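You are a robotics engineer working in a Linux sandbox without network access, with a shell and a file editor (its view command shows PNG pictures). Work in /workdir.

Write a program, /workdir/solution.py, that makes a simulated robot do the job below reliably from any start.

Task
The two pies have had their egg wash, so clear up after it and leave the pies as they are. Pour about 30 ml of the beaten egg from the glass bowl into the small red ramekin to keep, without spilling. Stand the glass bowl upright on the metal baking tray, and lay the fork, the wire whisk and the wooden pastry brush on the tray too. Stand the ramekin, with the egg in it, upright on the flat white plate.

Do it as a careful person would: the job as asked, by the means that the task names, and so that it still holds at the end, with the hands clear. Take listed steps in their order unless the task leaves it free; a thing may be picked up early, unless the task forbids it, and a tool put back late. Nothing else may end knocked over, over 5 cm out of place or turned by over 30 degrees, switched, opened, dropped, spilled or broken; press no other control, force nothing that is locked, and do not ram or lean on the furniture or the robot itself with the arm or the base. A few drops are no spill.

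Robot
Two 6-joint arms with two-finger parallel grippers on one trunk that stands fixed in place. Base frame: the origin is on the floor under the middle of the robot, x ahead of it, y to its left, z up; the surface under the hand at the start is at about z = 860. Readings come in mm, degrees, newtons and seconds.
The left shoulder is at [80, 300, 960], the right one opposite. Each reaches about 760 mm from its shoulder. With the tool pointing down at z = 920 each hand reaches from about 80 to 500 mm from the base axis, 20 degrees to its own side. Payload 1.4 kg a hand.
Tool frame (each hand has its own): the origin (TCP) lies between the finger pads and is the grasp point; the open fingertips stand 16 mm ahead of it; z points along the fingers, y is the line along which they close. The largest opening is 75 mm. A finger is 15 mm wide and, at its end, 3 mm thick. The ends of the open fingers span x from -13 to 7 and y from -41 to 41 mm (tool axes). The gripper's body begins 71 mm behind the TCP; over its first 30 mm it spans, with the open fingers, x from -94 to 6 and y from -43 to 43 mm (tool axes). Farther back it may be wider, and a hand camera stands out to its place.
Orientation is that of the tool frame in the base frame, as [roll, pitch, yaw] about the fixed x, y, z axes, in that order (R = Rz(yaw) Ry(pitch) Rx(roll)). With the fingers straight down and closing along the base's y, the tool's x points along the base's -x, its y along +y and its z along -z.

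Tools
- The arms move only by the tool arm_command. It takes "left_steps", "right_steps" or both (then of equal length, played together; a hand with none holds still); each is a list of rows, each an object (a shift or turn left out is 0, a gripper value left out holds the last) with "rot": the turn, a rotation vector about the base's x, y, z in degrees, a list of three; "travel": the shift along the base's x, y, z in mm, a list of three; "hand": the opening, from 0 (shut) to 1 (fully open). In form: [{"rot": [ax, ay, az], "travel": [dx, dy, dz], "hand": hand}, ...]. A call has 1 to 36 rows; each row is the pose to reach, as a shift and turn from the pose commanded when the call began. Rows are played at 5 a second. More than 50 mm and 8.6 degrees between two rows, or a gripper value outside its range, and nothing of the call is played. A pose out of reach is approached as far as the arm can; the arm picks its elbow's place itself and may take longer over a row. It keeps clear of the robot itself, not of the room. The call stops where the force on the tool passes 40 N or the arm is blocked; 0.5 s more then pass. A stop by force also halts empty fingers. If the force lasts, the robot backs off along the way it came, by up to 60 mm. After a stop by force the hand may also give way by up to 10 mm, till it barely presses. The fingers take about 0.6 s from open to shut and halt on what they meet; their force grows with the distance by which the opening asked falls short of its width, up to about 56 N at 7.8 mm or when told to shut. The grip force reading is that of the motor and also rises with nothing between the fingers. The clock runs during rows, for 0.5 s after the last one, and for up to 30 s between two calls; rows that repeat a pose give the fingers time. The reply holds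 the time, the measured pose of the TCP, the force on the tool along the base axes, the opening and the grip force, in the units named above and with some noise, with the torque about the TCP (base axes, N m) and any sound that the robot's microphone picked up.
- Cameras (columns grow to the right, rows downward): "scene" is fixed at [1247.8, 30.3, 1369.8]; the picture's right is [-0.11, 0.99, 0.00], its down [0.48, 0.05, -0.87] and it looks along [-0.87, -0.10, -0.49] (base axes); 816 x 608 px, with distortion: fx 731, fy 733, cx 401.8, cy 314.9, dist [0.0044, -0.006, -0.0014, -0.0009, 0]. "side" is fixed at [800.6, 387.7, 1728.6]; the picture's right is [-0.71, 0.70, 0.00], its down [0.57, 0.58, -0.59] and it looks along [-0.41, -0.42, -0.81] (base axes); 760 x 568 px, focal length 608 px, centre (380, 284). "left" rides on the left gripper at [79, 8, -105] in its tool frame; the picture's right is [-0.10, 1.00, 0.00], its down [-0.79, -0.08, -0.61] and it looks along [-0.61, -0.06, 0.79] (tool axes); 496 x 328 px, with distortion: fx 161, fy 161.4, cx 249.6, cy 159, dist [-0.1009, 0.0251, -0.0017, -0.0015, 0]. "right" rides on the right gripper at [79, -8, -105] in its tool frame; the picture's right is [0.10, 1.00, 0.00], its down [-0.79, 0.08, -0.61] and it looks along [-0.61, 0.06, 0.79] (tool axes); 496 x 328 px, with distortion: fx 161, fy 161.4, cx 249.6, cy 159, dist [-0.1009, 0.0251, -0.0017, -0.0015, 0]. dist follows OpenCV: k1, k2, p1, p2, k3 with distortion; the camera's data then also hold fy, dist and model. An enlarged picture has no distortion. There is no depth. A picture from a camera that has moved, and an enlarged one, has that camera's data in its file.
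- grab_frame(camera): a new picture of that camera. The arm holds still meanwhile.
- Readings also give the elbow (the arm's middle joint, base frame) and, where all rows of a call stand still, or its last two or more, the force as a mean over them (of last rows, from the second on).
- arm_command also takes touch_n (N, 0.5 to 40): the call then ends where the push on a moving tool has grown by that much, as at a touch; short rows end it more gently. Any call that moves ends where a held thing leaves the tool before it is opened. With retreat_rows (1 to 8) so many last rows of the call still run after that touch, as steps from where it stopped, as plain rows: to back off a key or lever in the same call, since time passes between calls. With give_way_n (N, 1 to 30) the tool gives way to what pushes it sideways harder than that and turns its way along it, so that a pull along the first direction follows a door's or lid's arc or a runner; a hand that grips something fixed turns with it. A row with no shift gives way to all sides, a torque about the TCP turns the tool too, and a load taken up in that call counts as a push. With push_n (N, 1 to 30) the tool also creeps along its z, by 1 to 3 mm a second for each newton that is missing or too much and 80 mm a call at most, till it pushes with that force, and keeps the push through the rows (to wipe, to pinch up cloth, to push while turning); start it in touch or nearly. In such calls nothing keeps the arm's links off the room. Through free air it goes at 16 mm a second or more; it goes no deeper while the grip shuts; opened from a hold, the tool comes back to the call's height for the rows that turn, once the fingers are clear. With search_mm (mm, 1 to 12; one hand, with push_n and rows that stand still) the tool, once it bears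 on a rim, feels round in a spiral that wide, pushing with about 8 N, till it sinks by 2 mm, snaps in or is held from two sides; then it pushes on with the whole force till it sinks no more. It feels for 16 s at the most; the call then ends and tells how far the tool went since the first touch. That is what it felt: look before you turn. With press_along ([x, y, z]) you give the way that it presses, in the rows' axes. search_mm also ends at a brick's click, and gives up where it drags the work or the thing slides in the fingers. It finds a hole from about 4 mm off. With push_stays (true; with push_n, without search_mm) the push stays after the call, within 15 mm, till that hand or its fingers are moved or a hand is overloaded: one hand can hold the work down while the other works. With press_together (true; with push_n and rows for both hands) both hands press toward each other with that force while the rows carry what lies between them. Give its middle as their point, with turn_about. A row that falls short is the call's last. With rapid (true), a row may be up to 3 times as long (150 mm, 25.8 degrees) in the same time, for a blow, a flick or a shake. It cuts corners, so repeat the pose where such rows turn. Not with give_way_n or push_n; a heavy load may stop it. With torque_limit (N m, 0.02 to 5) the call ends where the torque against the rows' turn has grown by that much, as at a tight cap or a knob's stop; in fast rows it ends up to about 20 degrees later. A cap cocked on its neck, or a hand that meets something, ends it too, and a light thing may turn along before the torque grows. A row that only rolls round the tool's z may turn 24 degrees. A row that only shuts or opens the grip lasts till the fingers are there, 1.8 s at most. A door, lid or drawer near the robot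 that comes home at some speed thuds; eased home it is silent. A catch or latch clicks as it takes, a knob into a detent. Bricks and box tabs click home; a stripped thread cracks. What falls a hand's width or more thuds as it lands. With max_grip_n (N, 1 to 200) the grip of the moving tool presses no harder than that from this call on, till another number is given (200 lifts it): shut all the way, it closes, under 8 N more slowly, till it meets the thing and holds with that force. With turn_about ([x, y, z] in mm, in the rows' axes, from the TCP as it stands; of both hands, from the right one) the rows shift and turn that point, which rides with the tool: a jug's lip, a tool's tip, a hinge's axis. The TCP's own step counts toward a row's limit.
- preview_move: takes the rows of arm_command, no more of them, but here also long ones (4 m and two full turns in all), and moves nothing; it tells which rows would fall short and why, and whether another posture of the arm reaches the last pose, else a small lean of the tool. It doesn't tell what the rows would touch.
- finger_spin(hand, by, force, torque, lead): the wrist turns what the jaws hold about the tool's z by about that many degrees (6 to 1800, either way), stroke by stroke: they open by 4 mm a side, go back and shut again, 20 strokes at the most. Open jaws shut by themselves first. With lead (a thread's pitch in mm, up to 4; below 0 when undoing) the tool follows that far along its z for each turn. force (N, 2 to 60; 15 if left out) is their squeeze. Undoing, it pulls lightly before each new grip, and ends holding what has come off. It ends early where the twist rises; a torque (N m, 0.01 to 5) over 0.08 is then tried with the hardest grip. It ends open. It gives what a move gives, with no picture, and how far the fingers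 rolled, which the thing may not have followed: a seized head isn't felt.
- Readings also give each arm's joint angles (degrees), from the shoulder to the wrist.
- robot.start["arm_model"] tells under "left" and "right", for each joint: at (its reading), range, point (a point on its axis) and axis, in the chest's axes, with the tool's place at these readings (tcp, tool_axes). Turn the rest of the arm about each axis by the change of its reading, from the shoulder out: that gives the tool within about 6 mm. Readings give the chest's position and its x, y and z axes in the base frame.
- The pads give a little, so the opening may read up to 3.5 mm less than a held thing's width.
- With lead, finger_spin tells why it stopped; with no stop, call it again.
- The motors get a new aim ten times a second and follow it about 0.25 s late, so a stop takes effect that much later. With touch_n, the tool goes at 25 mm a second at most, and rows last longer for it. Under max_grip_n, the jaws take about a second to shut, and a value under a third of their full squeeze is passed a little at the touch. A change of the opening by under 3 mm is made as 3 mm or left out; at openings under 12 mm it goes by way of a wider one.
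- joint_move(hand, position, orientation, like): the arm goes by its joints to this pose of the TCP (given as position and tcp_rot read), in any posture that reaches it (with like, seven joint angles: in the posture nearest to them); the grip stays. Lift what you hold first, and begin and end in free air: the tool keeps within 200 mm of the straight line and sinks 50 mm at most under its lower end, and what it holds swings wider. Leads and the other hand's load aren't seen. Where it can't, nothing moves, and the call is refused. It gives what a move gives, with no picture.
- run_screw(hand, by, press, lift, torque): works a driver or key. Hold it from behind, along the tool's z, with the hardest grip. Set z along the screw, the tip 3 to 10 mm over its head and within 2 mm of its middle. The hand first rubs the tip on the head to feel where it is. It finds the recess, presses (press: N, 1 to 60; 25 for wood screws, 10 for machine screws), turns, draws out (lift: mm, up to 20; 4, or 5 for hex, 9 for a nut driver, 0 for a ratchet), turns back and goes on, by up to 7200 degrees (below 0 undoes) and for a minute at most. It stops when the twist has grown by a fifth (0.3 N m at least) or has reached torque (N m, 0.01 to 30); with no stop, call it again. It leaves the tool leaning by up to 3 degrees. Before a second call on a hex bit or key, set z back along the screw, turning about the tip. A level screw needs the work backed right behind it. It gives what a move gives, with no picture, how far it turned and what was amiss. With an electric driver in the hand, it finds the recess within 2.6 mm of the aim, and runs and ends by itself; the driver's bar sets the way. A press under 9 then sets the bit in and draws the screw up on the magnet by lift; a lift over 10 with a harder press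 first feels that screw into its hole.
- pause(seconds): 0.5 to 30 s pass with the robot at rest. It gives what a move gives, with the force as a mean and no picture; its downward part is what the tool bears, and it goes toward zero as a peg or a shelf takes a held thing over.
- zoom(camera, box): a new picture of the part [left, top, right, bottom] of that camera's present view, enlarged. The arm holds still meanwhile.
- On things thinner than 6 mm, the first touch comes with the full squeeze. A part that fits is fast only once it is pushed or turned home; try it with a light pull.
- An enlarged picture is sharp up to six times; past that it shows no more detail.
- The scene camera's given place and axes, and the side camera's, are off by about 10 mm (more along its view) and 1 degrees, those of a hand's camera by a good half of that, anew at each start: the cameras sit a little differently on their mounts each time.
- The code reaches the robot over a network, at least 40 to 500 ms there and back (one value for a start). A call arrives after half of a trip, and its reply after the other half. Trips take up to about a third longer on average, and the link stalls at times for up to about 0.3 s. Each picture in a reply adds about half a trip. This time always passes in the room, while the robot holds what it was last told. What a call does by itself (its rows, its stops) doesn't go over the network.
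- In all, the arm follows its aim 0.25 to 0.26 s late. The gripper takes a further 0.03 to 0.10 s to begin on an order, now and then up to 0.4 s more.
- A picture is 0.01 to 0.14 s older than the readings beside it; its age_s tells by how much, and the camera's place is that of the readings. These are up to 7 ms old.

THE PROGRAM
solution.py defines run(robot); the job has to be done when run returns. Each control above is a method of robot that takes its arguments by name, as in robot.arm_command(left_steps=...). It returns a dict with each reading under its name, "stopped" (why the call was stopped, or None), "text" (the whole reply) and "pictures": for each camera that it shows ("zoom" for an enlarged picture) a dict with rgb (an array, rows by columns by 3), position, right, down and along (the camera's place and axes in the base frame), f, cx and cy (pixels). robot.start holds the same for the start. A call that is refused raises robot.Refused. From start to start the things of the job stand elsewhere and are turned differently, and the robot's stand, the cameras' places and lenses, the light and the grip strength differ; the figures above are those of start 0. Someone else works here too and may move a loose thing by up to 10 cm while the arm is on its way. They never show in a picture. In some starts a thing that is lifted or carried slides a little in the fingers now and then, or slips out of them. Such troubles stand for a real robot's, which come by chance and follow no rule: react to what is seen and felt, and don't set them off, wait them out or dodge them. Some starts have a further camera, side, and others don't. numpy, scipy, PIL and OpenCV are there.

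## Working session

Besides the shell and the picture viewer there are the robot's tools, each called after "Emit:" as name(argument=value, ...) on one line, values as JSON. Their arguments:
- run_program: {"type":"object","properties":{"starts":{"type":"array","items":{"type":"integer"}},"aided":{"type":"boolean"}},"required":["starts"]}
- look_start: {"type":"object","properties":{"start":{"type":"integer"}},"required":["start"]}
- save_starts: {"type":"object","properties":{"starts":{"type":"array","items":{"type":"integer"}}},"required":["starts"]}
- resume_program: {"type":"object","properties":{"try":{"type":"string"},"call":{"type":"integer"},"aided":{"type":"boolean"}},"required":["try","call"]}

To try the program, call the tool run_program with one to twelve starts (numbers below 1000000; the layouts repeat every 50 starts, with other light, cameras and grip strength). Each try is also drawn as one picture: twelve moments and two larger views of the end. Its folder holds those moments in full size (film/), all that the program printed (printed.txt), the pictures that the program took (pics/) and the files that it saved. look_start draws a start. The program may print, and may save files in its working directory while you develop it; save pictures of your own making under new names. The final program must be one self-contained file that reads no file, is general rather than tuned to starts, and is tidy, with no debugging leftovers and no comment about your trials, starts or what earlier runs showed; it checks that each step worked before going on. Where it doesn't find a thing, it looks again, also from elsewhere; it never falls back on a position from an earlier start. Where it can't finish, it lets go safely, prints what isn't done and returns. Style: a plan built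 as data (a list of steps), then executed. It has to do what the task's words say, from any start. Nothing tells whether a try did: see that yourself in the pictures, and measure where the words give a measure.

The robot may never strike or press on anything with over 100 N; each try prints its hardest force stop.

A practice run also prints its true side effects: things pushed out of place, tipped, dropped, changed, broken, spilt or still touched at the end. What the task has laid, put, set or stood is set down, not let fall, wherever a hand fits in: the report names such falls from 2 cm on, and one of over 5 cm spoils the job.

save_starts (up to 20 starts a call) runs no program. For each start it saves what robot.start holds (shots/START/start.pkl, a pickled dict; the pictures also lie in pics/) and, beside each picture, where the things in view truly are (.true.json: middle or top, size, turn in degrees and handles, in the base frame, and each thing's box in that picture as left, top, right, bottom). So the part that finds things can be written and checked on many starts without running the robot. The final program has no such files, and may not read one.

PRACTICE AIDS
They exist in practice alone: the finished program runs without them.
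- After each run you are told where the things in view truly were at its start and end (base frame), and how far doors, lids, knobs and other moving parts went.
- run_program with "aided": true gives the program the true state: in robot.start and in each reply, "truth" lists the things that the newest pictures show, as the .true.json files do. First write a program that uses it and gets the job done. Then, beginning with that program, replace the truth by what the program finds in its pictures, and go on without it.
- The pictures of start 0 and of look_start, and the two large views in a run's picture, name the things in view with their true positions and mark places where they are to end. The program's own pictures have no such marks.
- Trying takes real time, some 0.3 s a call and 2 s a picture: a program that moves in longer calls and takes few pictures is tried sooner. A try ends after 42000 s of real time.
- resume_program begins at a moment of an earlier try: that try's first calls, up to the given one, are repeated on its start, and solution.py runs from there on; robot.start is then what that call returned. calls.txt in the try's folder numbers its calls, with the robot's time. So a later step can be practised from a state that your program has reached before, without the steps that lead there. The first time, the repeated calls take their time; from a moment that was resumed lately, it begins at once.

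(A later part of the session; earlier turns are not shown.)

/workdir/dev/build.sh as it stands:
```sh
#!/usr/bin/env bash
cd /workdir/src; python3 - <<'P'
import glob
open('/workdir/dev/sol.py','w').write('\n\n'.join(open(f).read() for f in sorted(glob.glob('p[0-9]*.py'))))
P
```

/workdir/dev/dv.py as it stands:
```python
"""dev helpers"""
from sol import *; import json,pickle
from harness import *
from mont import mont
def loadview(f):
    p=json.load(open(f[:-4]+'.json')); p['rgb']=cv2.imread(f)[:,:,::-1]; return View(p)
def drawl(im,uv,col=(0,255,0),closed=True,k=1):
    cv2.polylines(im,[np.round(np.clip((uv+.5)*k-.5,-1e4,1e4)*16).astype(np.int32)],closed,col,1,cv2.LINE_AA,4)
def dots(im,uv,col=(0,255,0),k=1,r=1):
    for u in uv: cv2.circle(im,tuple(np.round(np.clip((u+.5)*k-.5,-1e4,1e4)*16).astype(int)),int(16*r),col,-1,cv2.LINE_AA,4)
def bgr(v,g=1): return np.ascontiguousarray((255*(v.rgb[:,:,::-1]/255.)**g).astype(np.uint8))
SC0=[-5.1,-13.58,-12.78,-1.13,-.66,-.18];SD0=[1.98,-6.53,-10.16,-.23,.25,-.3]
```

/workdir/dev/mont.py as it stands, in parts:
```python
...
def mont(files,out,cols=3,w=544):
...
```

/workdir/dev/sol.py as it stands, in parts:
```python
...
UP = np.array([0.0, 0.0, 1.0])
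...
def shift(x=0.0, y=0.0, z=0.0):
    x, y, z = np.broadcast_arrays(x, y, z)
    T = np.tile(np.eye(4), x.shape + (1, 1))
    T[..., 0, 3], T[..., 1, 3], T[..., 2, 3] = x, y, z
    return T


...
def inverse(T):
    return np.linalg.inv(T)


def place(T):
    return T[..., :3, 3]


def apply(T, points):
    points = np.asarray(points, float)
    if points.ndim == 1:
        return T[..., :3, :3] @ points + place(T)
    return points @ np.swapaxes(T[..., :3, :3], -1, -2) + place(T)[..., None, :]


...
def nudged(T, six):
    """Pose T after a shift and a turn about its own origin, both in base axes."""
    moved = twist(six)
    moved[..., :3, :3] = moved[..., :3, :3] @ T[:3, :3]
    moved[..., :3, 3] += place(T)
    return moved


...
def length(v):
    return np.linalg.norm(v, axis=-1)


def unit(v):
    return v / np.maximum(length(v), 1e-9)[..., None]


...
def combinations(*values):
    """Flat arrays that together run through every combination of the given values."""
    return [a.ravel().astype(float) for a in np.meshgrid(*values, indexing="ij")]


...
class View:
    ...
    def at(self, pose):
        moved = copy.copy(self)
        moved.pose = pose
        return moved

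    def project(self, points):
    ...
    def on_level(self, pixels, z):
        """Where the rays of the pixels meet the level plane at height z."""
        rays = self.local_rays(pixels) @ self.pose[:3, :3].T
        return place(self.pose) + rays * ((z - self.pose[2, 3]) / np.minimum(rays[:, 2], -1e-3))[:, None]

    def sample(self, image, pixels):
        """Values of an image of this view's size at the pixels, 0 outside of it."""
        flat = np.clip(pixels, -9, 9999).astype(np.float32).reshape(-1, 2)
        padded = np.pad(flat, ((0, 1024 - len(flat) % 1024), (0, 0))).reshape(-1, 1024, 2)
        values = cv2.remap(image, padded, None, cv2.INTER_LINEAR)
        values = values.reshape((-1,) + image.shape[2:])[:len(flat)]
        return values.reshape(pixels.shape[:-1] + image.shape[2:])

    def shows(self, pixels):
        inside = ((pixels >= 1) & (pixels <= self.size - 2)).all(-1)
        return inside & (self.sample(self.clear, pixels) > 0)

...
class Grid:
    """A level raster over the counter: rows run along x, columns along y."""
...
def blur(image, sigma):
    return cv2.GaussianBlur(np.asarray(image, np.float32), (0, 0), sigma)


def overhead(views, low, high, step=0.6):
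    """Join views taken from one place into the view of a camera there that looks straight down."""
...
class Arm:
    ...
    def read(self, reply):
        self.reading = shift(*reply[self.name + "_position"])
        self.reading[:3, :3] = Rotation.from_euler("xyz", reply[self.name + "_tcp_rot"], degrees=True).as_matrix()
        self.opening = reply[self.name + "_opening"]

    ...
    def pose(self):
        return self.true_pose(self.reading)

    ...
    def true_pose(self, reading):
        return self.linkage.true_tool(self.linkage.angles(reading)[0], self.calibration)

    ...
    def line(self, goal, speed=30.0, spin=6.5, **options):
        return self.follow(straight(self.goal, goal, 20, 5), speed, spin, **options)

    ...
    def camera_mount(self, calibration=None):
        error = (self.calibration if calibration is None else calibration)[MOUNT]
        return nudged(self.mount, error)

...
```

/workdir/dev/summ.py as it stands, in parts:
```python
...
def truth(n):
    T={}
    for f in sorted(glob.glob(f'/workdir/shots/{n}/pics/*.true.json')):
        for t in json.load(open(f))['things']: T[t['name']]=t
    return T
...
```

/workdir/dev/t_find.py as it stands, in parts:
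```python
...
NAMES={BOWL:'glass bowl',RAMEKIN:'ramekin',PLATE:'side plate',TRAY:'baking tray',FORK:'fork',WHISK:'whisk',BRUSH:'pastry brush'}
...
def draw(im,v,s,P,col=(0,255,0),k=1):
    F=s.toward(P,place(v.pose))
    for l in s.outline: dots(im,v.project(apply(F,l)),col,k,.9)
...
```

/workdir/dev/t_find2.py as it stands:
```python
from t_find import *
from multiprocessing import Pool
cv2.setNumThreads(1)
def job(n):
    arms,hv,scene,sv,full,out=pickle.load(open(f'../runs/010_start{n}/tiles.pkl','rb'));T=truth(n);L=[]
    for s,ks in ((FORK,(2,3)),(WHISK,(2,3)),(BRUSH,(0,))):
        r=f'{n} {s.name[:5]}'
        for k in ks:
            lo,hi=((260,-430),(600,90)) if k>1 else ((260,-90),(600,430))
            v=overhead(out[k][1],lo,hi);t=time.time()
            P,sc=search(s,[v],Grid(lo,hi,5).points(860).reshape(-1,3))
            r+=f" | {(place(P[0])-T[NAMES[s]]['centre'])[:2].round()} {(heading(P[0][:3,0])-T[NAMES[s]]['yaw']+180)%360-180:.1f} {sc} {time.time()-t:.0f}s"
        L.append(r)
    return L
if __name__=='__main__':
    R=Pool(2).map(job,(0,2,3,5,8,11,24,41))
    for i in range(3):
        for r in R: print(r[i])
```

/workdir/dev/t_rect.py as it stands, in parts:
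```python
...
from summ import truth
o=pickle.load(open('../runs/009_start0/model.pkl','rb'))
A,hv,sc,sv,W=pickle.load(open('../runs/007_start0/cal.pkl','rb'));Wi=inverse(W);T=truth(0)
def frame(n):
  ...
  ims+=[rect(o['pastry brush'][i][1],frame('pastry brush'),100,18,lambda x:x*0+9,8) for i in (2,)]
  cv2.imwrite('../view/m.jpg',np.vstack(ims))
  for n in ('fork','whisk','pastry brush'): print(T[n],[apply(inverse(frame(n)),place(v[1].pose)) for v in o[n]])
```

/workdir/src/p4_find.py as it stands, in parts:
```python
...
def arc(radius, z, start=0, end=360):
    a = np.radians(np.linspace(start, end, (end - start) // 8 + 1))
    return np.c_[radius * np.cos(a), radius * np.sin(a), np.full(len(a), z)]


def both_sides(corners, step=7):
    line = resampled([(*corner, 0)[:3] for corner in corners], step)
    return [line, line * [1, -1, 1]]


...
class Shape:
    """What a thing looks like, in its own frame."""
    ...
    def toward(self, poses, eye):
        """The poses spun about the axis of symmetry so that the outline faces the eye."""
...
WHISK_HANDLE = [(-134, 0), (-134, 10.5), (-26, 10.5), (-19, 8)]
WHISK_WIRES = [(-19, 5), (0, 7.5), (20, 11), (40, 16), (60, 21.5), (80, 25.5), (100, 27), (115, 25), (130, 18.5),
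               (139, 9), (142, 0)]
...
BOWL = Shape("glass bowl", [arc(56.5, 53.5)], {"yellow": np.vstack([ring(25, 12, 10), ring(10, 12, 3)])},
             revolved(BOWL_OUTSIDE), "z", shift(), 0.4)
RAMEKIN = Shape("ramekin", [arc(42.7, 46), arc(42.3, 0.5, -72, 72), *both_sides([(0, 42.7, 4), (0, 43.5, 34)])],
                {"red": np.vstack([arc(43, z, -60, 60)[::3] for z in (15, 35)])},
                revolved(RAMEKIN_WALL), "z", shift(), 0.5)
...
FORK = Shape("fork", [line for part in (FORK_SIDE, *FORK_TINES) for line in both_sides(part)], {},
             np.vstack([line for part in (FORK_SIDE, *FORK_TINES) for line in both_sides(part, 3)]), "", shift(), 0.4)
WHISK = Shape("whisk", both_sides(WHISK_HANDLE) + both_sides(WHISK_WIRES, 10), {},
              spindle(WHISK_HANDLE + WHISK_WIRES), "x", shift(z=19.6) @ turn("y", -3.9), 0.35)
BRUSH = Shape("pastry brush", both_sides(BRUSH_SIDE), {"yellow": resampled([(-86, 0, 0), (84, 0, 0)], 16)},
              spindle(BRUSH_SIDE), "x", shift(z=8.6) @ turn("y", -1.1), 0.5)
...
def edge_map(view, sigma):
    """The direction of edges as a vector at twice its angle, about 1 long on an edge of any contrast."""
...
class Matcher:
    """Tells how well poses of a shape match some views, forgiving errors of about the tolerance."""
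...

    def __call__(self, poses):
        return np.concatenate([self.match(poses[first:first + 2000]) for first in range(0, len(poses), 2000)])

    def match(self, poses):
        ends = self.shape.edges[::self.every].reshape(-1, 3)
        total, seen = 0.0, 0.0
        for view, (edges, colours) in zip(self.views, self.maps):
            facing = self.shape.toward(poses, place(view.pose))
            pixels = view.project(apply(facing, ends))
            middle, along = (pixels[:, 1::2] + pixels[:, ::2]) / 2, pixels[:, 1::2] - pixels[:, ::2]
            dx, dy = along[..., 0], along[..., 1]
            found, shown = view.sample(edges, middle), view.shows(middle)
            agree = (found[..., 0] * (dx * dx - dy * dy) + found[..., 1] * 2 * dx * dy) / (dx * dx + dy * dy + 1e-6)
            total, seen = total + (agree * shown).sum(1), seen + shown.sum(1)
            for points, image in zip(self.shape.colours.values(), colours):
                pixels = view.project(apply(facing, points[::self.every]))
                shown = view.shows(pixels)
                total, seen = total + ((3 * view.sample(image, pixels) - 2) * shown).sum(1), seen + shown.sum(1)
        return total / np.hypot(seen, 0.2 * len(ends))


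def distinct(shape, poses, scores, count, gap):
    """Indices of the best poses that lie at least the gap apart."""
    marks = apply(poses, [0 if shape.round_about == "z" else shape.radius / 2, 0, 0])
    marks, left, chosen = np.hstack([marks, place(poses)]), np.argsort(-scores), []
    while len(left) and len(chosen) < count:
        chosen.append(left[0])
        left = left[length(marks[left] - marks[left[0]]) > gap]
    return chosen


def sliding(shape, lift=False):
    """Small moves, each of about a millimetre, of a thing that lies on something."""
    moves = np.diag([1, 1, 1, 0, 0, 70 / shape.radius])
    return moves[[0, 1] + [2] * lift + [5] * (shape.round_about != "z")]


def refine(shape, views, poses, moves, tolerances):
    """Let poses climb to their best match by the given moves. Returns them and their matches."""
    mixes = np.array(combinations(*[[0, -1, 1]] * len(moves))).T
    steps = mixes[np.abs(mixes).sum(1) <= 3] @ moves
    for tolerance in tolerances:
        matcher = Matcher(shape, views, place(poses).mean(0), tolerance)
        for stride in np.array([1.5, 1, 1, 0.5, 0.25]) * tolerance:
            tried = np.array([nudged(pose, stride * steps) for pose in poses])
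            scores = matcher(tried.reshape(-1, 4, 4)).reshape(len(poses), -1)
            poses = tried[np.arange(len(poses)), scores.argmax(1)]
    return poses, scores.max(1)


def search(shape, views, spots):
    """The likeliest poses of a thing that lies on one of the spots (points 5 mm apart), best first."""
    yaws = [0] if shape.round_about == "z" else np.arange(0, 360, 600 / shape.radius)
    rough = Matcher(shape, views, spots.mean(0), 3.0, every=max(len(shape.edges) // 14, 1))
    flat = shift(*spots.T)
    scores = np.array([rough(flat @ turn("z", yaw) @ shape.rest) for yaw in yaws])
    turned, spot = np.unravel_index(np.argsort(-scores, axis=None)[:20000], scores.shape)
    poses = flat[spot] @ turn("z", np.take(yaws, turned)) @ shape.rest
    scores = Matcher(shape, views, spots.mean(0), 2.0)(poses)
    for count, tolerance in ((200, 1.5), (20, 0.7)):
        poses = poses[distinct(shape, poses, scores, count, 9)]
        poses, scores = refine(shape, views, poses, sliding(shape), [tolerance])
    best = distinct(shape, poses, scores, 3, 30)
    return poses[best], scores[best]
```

```bash
cd /workdir; python3 - <<'E'
s=open('src/p4_find.py').read()
a=s.index('    def __call__(self, poses):');b=s.index('def distinct(')
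s=s[:a]+'''    def __call__(self, poses):
        return np.concatenate([self.match(poses[first:first + 2000]) for first in range(0, len(poses), 2000)])

    def match(self, poses):
        ends = self.shape.edges[::self.every].reshape(-1, 3)
        total, seen, covered = 0.0, 1e-6, False
        for view, (edges, colours) in zip(self.views, self.maps):
            facing = self.shape.toward(poses, place(view.pose))
            pixels = view.project(apply(facing, ends))
            middle, along = (pixels[:, 1::2] + pixels[:, ::2]) / 2, pixels[:, 1::2] - pixels[:, ::2]
            dx, dy = along[..., 0], along[..., 1]
            found, shown = view.sample(edges, middle), view.shows(middle)
            agree = (found[..., 0] * (dx * dx - dy * dy) + found[..., 1] * 2 * dx * dy) / (dx * dx + dy * dy + 1e-6)
            total, seen, covered = total + (agree * shown).sum(1), seen + shown.sum(1), covered | shown
            for points, image in zip(self.shape.colours.values(), colours):
                pixels = view.project(apply(facing, points[::self.every]))
                shown = view.shows(pixels)
                total, seen = total + ((3 * view.sample(image, pixels) - 2) * shown).sum(1), seen + shown.sum(1)
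        return total / seen * np.sqrt(covered.mean(1))

    def merit(self, poses):
        """The match, lowered where it holds far along the thing's length, as on any long straight edge."""
        beside = [self(poses @ shift(way * self.shape.radius)) for way in (-1, 1)]
        return self(poses) - np.maximum(np.max(beside, 0) - 0.25, 0)


'''+s[b:]
s=s.replace('''    scores = Matcher(shape, views, spots.mean(0), 2.0)(poses)
''','''    scores = Matcher(shape, views, spots.mean(0), 2.0).merit(poses)
''')
s=s.replace("    return poses, scores.max(1)","    return poses, matcher.merit(poses)")
s=s.replace("best = distinct(shape, poses, scores, 3, 30)","best = distinct(shape, poses, scores, 3, 20)")
open('src/p4_find.py','w').write(s)
E
bash dev/build.sh; cd dev; sed -i 's/{sc} {time.time()-t:.0f}s/{sc} {length(place(P[1:])-place(P[0])).round()}/' t_find2.py; OMP_NUM_THREADS=1 python3 t_find2.py
```

```text
0 fork | [-4.  9.] -0.5 [0.78 0.6  0.57] [86. 73.] | [-4.  7.] -0.3 [0.82 0.56 0.55] [72. 73.]
2 fork | [8. 0.] -0.4 [0.85 0.63 0.61] [100. 111.] | [ 9. -1.] -0.5 [0.82 0.57 0.56] [ 8. 18.]
3 fork | [11.  3.] 0.0 [0.85 0.63 0.59] [59. 78.] | [10.  5.] 0.1 [0.84 0.56 0.54] [ 7. 16.]
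5 fork | [14. -0.] -0.1 [0.8  0.55 0.53] [ 82. 326.] | [15.  0.] 0.0 [0.78 0.55 0.54] [84. 80.]
8 fork | [-2.  4.] 0.2 [0.82 0.59 0.55] [79. 10.] | [-0.  1.] 0.0 [0.8  0.55 0.51] [98.  9.]
11 fork | [1. 5.] -0.4 [0.86 0.61 0.58] [101.   6.] | [1. 7.] -0.1 [0.86 0.61 0.59] [87.  6.]
24 fork | [-7.  7.] 0.3 [0.8  0.59 0.55] [ 4. 66.] | [-7.  7.] 0.2 [0.78 0.61 0.56] [72. 14.]
41 fork | [ 7. -2.] -0.3 [0.76 0.6  0.58] [269. 276.] | [ 6. -5.] -0.6 [0.79 0.56 0.51] [ 26. 268.]
0 whisk | [-3.  9.] 0.9 [0.76 0.54 0.53] [26. 27.] | [-3.  8.] 0.9 [0.75 0.46 0.44] [263. 116.]
2 whisk | [10.  3.] 1.1 [0.6 0.5 0.5] [41. 16.] | [10.  2.] 0.8 [0.61 0.59 0.57] [35. 33.]
3 whisk | [10.  2.] 1.2 [0.76 0.58 0.51] [17. 19.] | [10.  1.] 1.1 [0.72 0.59 0.57] [51. 18.]
5 whisk | [15.  4.] 0.9 [0.63 0.49 0.49] [44. 23.] | [16.  2.] 0.6 [0.63 0.51 0.49] [124.  57.]
8 whisk | [-2.  2.] 1.1 [0.7  0.55 0.52] [177.  22.] | [-1.  1.] 1.0 [0.76 0.56 0.5 ] [ 24. 155.]
11 whisk | [2. 5.] 1.6 [0.78 0.55 0.53] [68. 83.] | [2. 7.] 1.3 [0.73 0.57 0.55] [ 90. 151.]
24 whisk | [-6.  6.] 1.6 [0.68 0.48 0.47] [ 16. 116.] | [-6.  4.] 1.4 [0.58 0.51 0.49] [14. 49.]
41 whisk | [-98. 323.] 3.6 [0.54 0.53 0.52] [ 19. 291.] | [ 9. -1.] -0.6 [0.6  0.51 0.49] [336.  17.]
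0 pastr | [-6.  7.] 0.8 [0.85 0.63 0.6 ] [ 2. 18.]
2 pastr | [8. 4.] 0.6 [0.8  0.67 0.59] [10. 24.]
3 pastr | [10.  0.] 0.8 [0.78 0.62 0.56] [15.  9.]
5 pastr | [15.  1.] 0.4 [0.82 0.64 0.56] [ 6. 16.]
8 pastr | [-3. -1.] 0.9 [0.69 0.53 0.52] [16.  5.]
11 pastr | [0. 3.] 0.8 [0.69 0.54 0.52] [ 10. 376.]
24 pastr | [-8.  4.] 0.9 [0.82 0.62 0.58] [14. 18.]
41 pastr | [6. 1.] 0.5 [0.71 0.62 0.52] [14. 12.]
```

```bash
cd /workdir; python3 - <<'E'
s=open('src/p4_find.py').read()
s=s.replace('''WHISK = Shape("whisk", both_sides(WHISK_HANDLE) + both_sides(WHISK_WIRES, 10), {},
''','''WHISK = Shape("whisk", [*both_sides(WHISK_HANDLE[:2], 3), *both_sides(WHISK_HANDLE[1:], 8),
                        *both_sides([(-19, 0), (-19, 8)], 4), *both_sides(WHISK_WIRES[:8], 12),
                        *both_sides(WHISK_WIRES[7:], 6)], {},
''')
open('src/p4_find.py','w').write(s)
E
bash dev/build.sh; cd dev; cat > t_avg.py <<'E'
from t_find import *
acc={};
for n in (0,3,5,8,11,24):
    arms,hv,scene,sv,full,out=pickle.load(open(f'../runs/010_start{n}/tiles.pkl','rb'));T=truth(n)
    for s,ks in ((FORK,(2,3)),(WHISK,(2,3)),(BRUSH,(0,1))):
        c=np.array(T[NAMES[s]]['centre'][:2]);vs=[overhead(out[k][1],c-(90,300),c+(90,300)) for k in ks]
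        P,sc=search(s,vs,Grid(c-40,c+40,5).points(860).reshape(-1,3))
        Q,s2=refine(s,vs,P[:1],sliding(s,True),[.7,.4])
        print(n,s.name,sc,place(Q[0])-place(P[0]))
        for v in vs:
            x,y=np.meshgrid(np.arange(-160,160,.2),np.arange(-35,35,.2) if s is WHISK else np.arange(-18,18,.2))
            e=v.sample(length(edge_map(v,.7)),v.project(apply(s.toward(P[0],place(v.pose)),np.dstack([x,y,np.interp(x,[-80,-26,0,20,43,62,84],[3,9,11.5,10.5,2,2.4,7.5])*(s is FORK)]))))
            acc[s]=acc.get(s,0)+e/12
ims=[]
for s,e in acc.items():
    im=cv2.cvtColor((e*255).astype(np.uint8),8)
    for l in s.outline: dots(im,(l[:,:2]+[160,len(e)/10])*5,(0,0,255),r=2)
    ims.append(im)
cv2.imwrite('../view/m.jpg',np.vstack(ims))
E
python3 t_avg.py
```

```text
0 fork [0.74 0.49 0.44] [ 0.52  1.78 -2.33]
0 whisk [0.68 0.36 0.35] [ 0.   -0.22 -0.17]
0 pastry brush [0.67 0.57 0.54] [ 0.12 -1.6  -4.68]
3 fork [0.85 0.54 0.48] [0.1  0.2  0.47]
3 whisk [0.63 0.38 0.36] [ 0.1  -0.18 -0.1 ]
3 pastry brush [0.79 0.58 0.53] [ 0.   -0.47  0.17]
5 fork [0.8  0.5  0.44] [-0.57 -1.27  0.67]
5 whisk [0.57 0.35 0.35] [-0.57 -0.4   0.77]
5 pastry brush [0.62 0.56 0.48] [ 0.    0.   -0.12]
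8 fork [0.71 0.51 0.47] [-0.1  -0.1   0.15]
8 whisk [0.57 0.35 0.35] [ 0.18 -0.2  -0.82]
8 pastry brush [0.65 0.5  0.47] [ 0.1   0.55 -0.1 ]
11 fork [0.87 0.59 0.49] [-0.1  -0.3   0.88]
11 whisk [0.67 0.38 0.37] [-0.18  0.1   0.07]
11 pastry brush [0.67 0.53 0.45] [ 0.1  -0.45 -0.38]
24 fork [0.8  0.54 0.51] [0.   0.3  0.27]
24 whisk [0.55 0.35 0.35] [-0.17  0.03  0.18]
24 pastry brush [0.75 0.58 0.54] [ 0.57 -0.68 -1.47]
```

View /workdir/view/m.jpg

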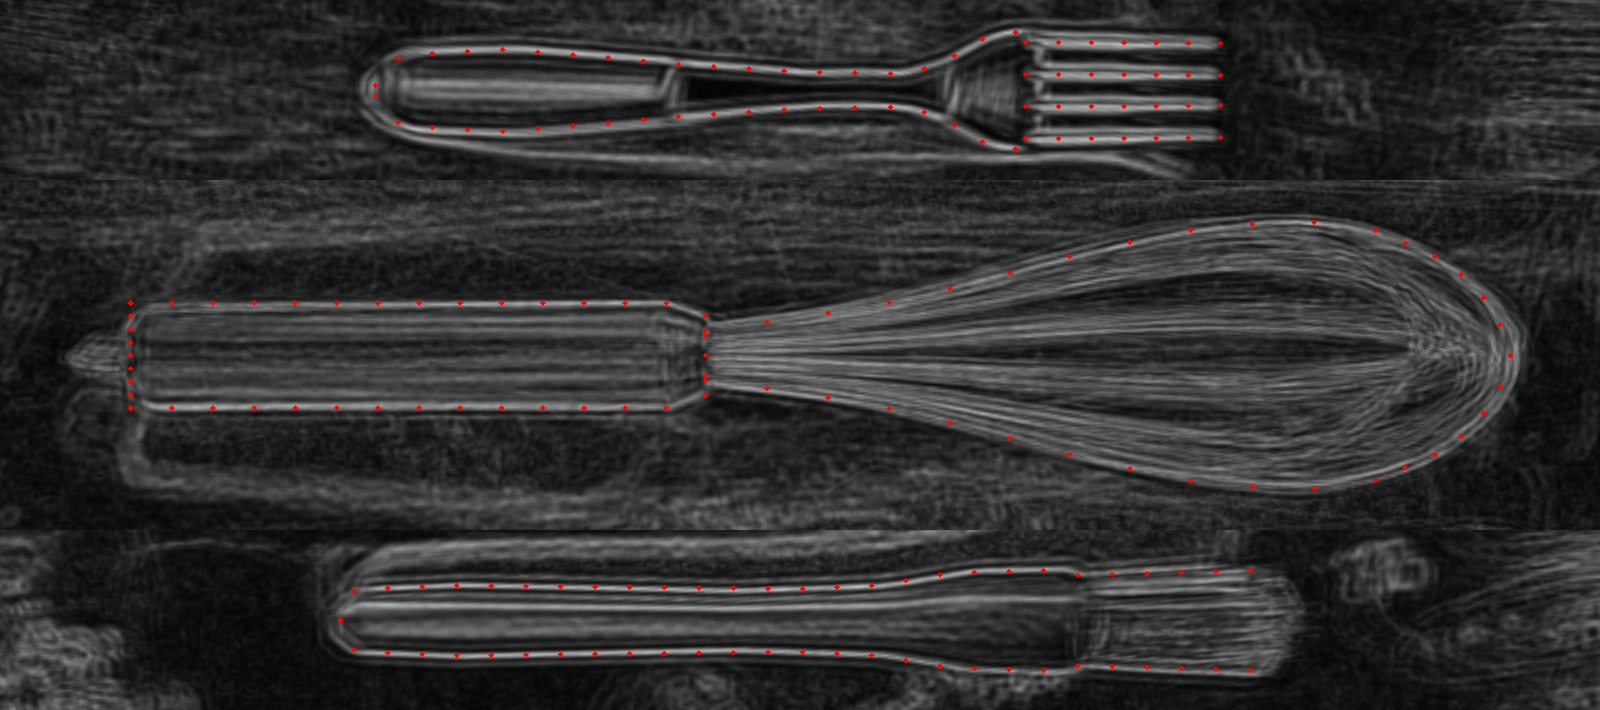

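```bash
cd /workdir; sed -i 's/(0, 7.5), (20, 11), (40, 16), (60, 21.5)/(0, 6.8), (20, 10), (40, 15.5), (60, 21)/' src/p4_find.py; bash dev/build.sh; cd dev; cat > t_level.py <<'E'
from t_find import *
P='../runs/008_start0/pics/%03d_zoom.png'
def sv(i,c): v=loadview(P%i); v.pose=nudged(v.pose,c); return v
o=pickle.load(open('../runs/009_start0/model.pkl','rb'))
A,hv,sc,_,W=pickle.load(open('../runs/007_start0/cal.pkl','rb'))
es=o['ramekin'][3][0].at(nudged(sc.given_pose,SC0)); ed=o['ramekin'][3][1]; ed.pose=nudged(ed.pose,SD0)
eh=o['ramekin'][2][1];eh.pose=W@eh.pose
fs,fd=sv(152,SC0),sv(154,SD0)
fr=loadview(P%153);R=A[1];fr.pose=W@R.true_pose(fr.pose@inverse(R.mount))@R.camera_mount()
ims=[]
RING=Shape('r',[arc(42.7,46)],{},RAMEKIN.body,'z',shift(),0)
for v in (es,ed,eh,fs,fd,fr):
    T,s=refine(RAMEKIN,[v],shift(530,120,860)[None],sliding(RAMEKIN,True),[2,1,.5,.25]);T=T[0]
    # sub-pixel white/red ring
    red=np.log(blur(v.rgb,.6)+10);red=red[...,0]-red[...,1]
    a=np.arange(0,360,4.);d=np.c_[np.cos(np.radians(a)),np.sin(np.radians(a)),0*a];rs=np.arange(39,46,.05)
    F=RAMEKIN.toward(T,place(v.pose));pts=apply(F,d[:,None]*rs[:,None]+[0,0,46]);val=v.sample(red,v.project(pts))
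    px=v.project(pts[np.arange(len(a)),(val>.4).argmax(1)])
    q=v.on_level(px,906)[:,:2];r=optimize.least_squares(lambda p:length(q-p[:2])-p[2],[530,120,42],loss='soft_l1',f_scale=.2)
    e=place(v.pose)-place(T);print(place(T),s,'ring',r.x,np.abs(r.fun).mean().round(2),'el',np.degrees(np.arcsin(unit(e)[2])).round(),length(e).round())
    F=RAMEKIN.toward(shift(*r.x[:2],860),place(v.pose))
    aa,z=np.meshgrid(np.radians(np.arange(80,280,.3)),np.arange(46,-4,-1/7))
    im=np.ascontiguousarray(v.sample(bgr(v),v.project(apply(F,np.dstack([39.5*np.cos(aa),39.5*np.sin(aa),z])))))
    for zz in range(0,46,5):
        for u in range(0,660,30): cv2.line(im,(u,(46-zz)*7),(u+4,(46-zz)*7),(255,0,0))
        cv2.putText(im,str(zz),(2,(46-zz)*7),0,.4,(0,255,0))
    ims.append(im)
mont(ims,'../view/m.jpg',3,660)
E
python3 t_level.py
```

```text
[535.38 120.   863.62] [0.73] ring [530.2  120.89  42.59] 0.69 el 35.0 869.0
[531.38 121.25 863.94] [0.59] ring [529.98 119.94  42.96] 0.21 el 66.0 933.0
[530.12 121.88 862.5 ] [0.71] ring [531.79 120.15  43.2 ] 0.64 el 53.0 279.0
[535.06 119.88 863.44] [0.72] ring [530.01 120.71  42.68] 0.68 el 35.0 869.0
[531.25 121.06 863.94] [0.58] ring [529.91 119.77  42.95] 0.24 el 66.0 934.0
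[527.25 118.44 861.25] [0.58] ring [527.39 118.67  41.33] 0.83 el 35.0 364.0
```

View /workdir/view/m.jpg

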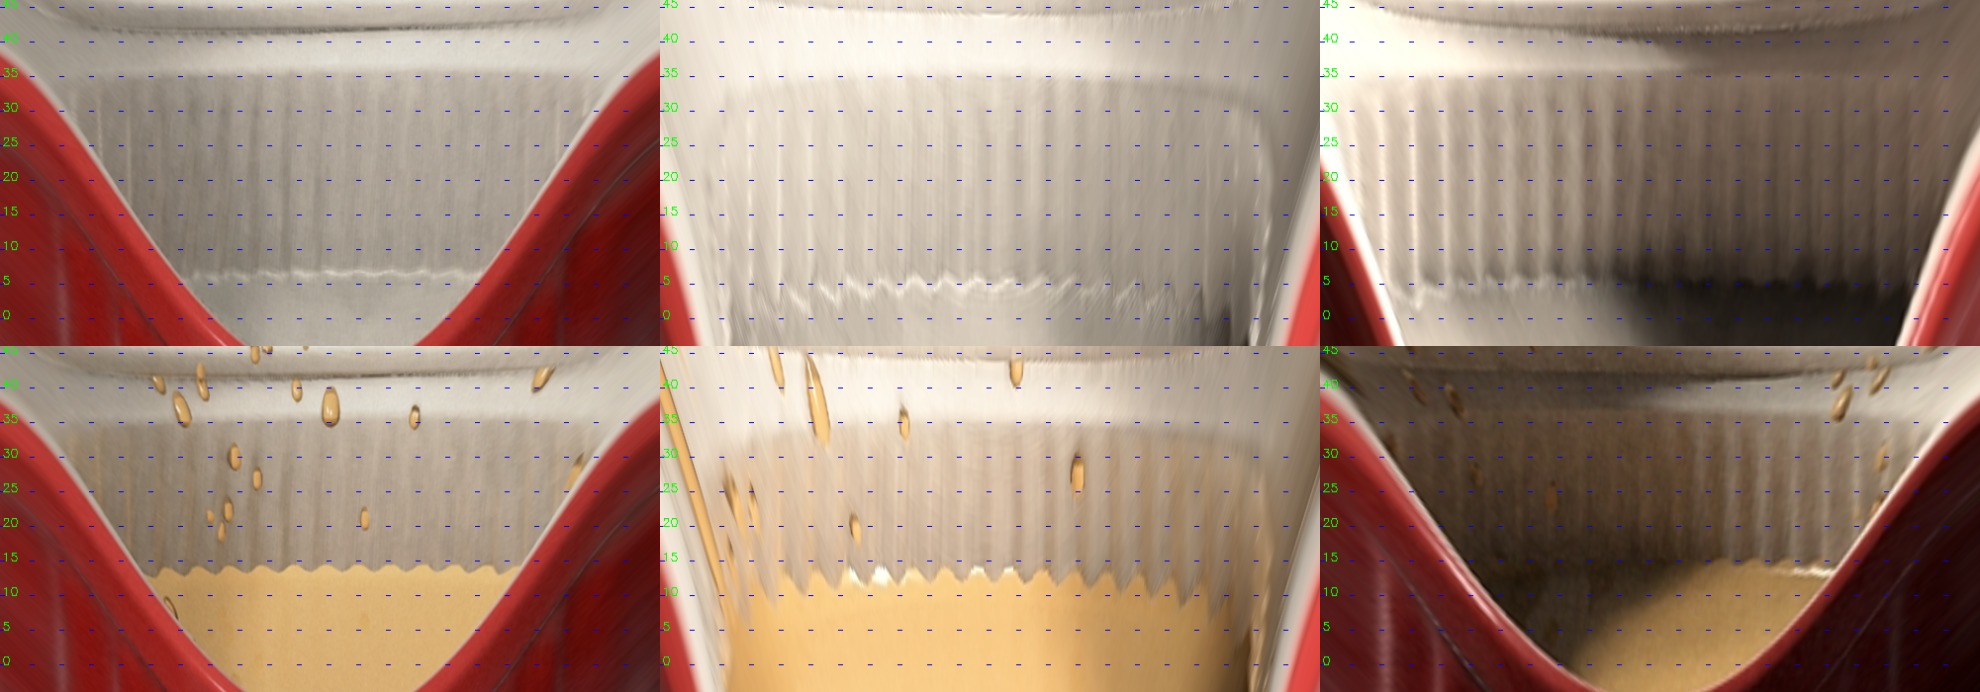

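```bash
cd /workdir; sed -i 's/\[arc(42.7, 46), arc(42.3, 0.5, -72, 72), \*both_sides(\[(0, 42.7, 4), (0, 43.5, 34)\])\]/[arc(43, 46), arc(42.6, 0.5, -72, 72), *both_sides([(0, 43, 4), (0, 43.7, 34)])]/' src/p4_find.py; bash dev/build.sh; cd dev; cat > t_bowl.py <<'E'
from t_find import *
def disc(v,T):
    im=np.log(blur(v.rgb,.7)+10);y=im[...,0]-im[...,2];b=im[...,0]
    a=np.radians(np.arange(0,360,5.));d=np.c_[np.cos(a),np.sin(a),0*a]
    r,z=combinations(np.arange(28,50,.1),np.arange(8,34,.2))
    def at(dr):
        p=apply(T,d[None]*(r+dr)[:,None,None]+UP*z[:,None,None]);return p,v.project(p)
    p,px=at(0);e=place(v.pose);top=p+(e-p)*((T[2,3]+54-p[...,2:])/(e[2]-p[...,2:]))
    ok=(length((top-place(T))[...,:2])<51)&v.shows(px)
    s=((v.sample(b+y,at(-.5)[1])-v.sample(b+y,at(.5)[1]))*ok).sum(1)/(ok.sum(1)+5)
    k=s.argmax();return r[k],z[k],s[k],ok[k].mean()
if __name__=='__main__':
  ims=[];acc=0
  for n in (0,2,3,5,8,11,24,41):
    arms,hv,scene,sv,full,out=pickle.load(open(f'../runs/010_start{n}/tiles.pkl','rb'));T=truth(n)
    c=np.array(T['glass bowl']['centre'][:2]);vs=[overhead(out[k][1],c-(90,110),c+(150,130)) for k in (0,1)]+[sv[2]]
    P,sc=search(BOWL,vs,Grid(c-40,c+40,5).points(860).reshape(-1,3))
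    print(n,place(P[0])[:2]-c,sc[0],[np.array(disc(v,P[0])) for v in vs])
    print('     single',[np.r_[place(q[0][0])-place(P[0]),q[1]] for q in (refine(BOWL,[v],P[:1],sliding(BOWL),[1.5,.7]) for v in vs)])
    if n in(0,2,8,24):
      for v in (vs[0],vs[2]):
        im=cv2.resize(bgr(v),None,fx=2,fy=2);draw(im,v,BOWL,P[0],k=2);u=(v.project(place(P[0])+UP*40)*2).astype(int);ims.append(cv2.getRectSubPix(im,(620,560),tuple(map(float,u))))
  mont(ims,'../view/m.jpg',4,490)
E
python3 t_bowl.py | sed 's/array//g'
```

```text
0 [-4.5   7.85] 0.6298899110013475 [([43.8 , 12.8 ,  0.19,  0.44]), ([40.9 , 17.4 ,  0.39,  0.81]), ([45.7 , 16.4 ,  0.27,  0.28])]
     single [([-1.3 , -5.25,  0.  ,  0.6 ]), ([ 0.88, -1.85,  0.  ,  0.69]), ([-2.25,  0.72,  0.  ,  0.68])]
2 [10.43  4.95] 0.6184741198014346 [([41.8 , 14.6 ,  0.28,  0.49]), ([41.1 , 15.6 ,  0.28,  0.65]), ([37.1 , 22.  ,  0.34,  0.36])]
     single [([0.18, 0.  , 0.  , 0.56]), ([-1.6 ,  1.85,  0.  ,  0.64]), ([ 1.02, -1.7 ,  0.  ,  0.76])]
3 [9.73 1.97] 0.28871313996641984 [([39.4 , 22.4 ,  0.18,  0.65]), ([39.7 , 20.2 ,  0.15,  0.54]), ([46.4 , 18.4 ,  0.28,  0.31])]
     single [([ 2.9 , -1.3 ,  0.  ,  0.41]), ([ 3.  , -0.38,  0.  , -0.31]), ([-0.98, -1.7 ,  0.  ,  0.73])]
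5 [18.78  2.95] 0.30222164734273277 [([41.5 , 14.8 ,  0.19,  0.49]), ([41.4 , 17.  ,  0.3 ,  0.58]), ([37.2 , 19.8 ,  0.12,  0.24])]
     single [([ 0.  ,  0.  ,  0.  , -0.14]), ([-3.5 , -2.43,  0.  ,  0.36]), ([-2.62, -5.35,  0.  ,  0.69])]
8 [-5.65  1.77] 0.47240628500849413 [([38.7 , 23.4 ,  0.16,  0.5 ]), ([41.6 , 25.2 ,  0.31,  0.72]), ([37.6 , 32.4 ,  0.04,  0.18])]
     single [([ 1.32, -1.18,  0.  ,  0.13]), ([3.73, 2.22, 0.  , 0.61]), ([1.05, 1.23, 0.  , 0.59])]
11 [2.05 3.97] 0.40251212601302216 [([40.4 , 18.8 ,  0.21,  0.62]), ([41.6 , 16.8 ,  0.21,  0.49]), ([49.1 , 16.2 ,  0.18,  0.25])]
     single [([ 1.45, -2.83,  0.  ,  0.62]), ([-0.18, -0.2 ,  0.  , -0.1 ]), ([ 0.97, -0.62,  0.  ,  0.66])]
24 [-10.65   5.08] 0.288156723570372 [([46.7 , 17.  ,  0.25,  0.26]), ([40.8 , 23.  ,  0.27,  0.42]), ([32.7 , 33.8 ,  0.03,  0.15])]
     single [([-0.65, -4.47,  0.  ,  0.49]), ([-0.75,  0.95,  0.  ,  0.22]), ([ 1.1 , -0.4 ,  0.  ,  0.25])]
41 [ 5.12 -0.07] 0.47916409924215225 [([37.4 , 22.  ,  0.13,  0.5 ]), ([38.2 , 21.2 ,  0.19,  0.6 ]), ([28.9 , 28.  ,  0.03,  0.26])]
     single [([-2.07, -3.03,  0.  ,  0.27]), ([-0.27, -0.2 ,  0.  ,  0.52]), ([ 2.03, -0.45,  0.  ,  0.65])]
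```

View /workdir/view/m.jpg

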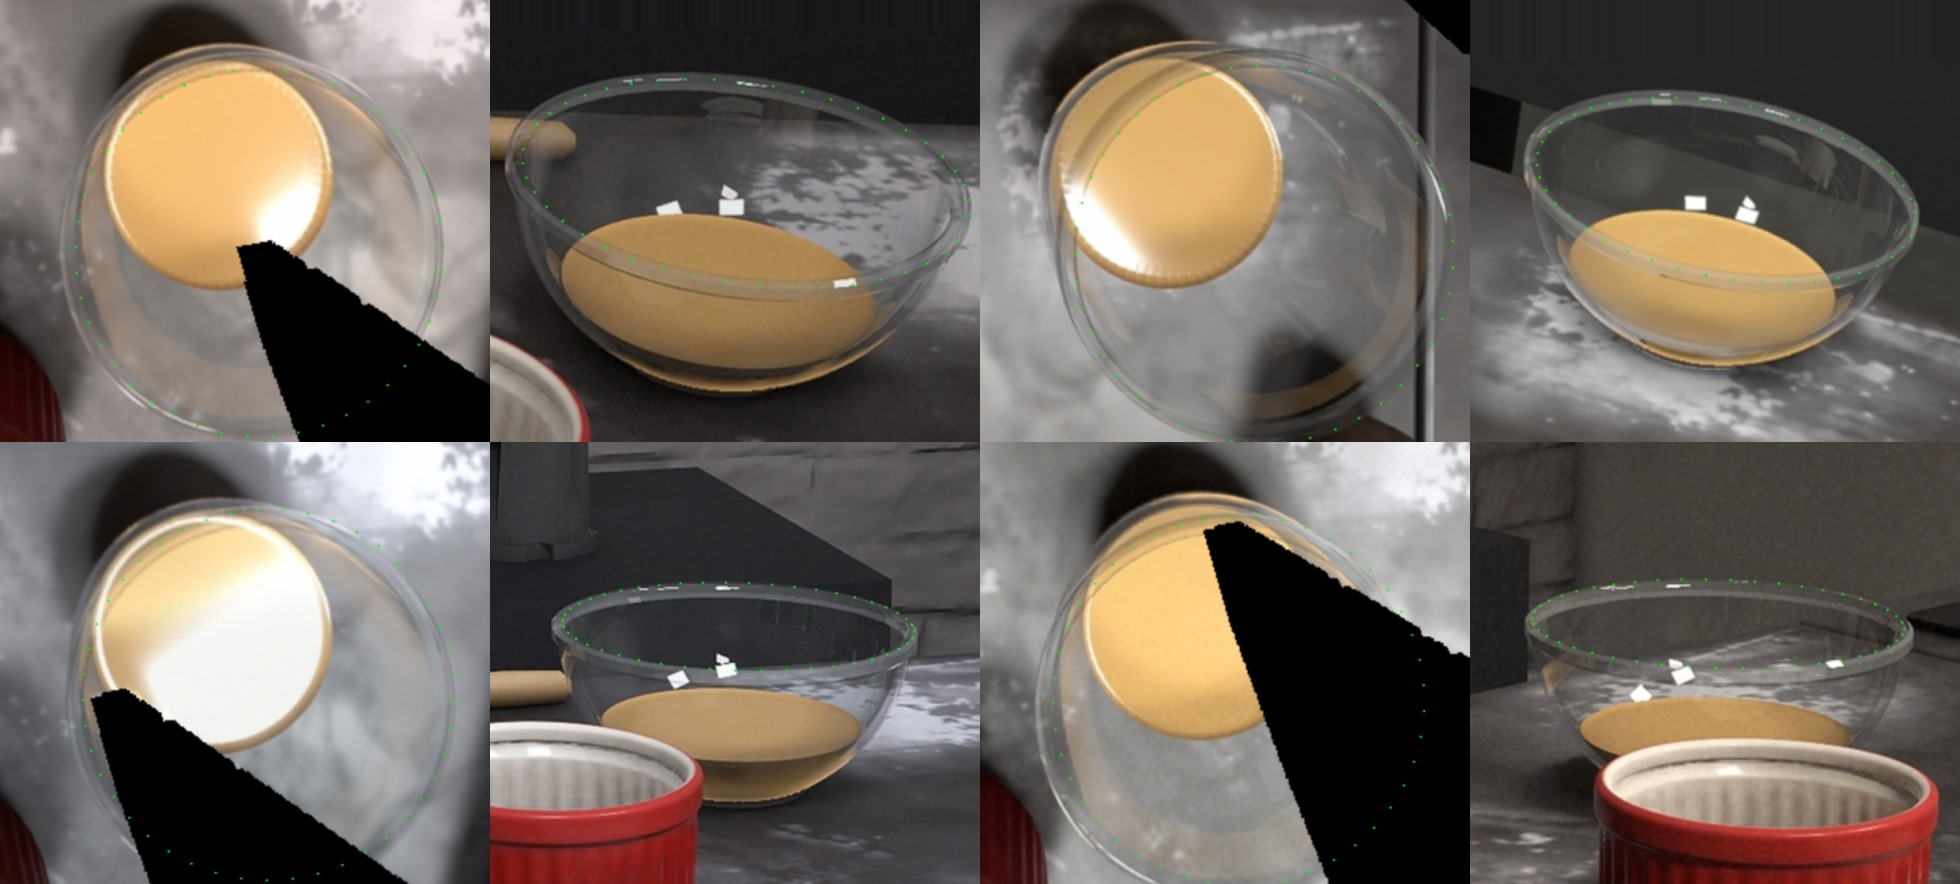

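```bash
cd /workdir/dev; cat > t_bowl2.py <<'E'
from t_find import *
o=pickle.load(open('../runs/009_start0/model.pkl','rb'))
A,hv,sc,_,W=pickle.load(open('../runs/007_start0/cal.pkl','rb'))
print(truth(0)['glass bowl'],truth(8)['glass bowl']['size'],truth(24)['glass bowl']['size'],truth(0)['ramekin']['size'])
es=o['glass bowl'][3][0].at(nudged(sc.given_pose,SC0)); ed=o['glass bowl'][3][1]; ed.pose=nudged(ed.pose,SD0)
B=Shape('b',[arc(57.5,52.5),arc(53.7,53)],{},BOWL.body,'z',shift(),0)
T,s=refine(B,[ed],shift(419,221,860)[None],sliding(B),[1,.5,.25]);T=T[0];print(place(T),s)
ims=[]
for v,k in ((es,1.2),(ed,2.4)):
    im=cv2.resize(bgr(v,.8),None,fx=k,fy=k,interpolation=cv2.INTER_CUBIC);draw(im,v,B,T,k=k)
    dots(im,v.project(apply(T,arc(40.3,20.4))),(255,0,0),k)
    u=v.project(place(T)+UP*40)*k;ims.append(cv2.getRectSubPix(im,(960,940),tuple(map(float,u))))
mont(ims,'../view/m.jpg',2,960)
E
python3 t_bowl2.py
```

```text
{'name': 'glass bowl', 'centre': [421.0, 217.0, 887.0], 'size': [114.0, 112.0, 55.0], 'yaw': 90.0, 'tilt': 0, 'foot_top_z': [860.0, 915.0], 'box': [446, 363, 528, 441]} [114.0, 112.0, 55.0] [114.0, 112.0, 55.0] [90.0, 88.0, 46.0]
[418.5 221.  860. ] [0.47]
```

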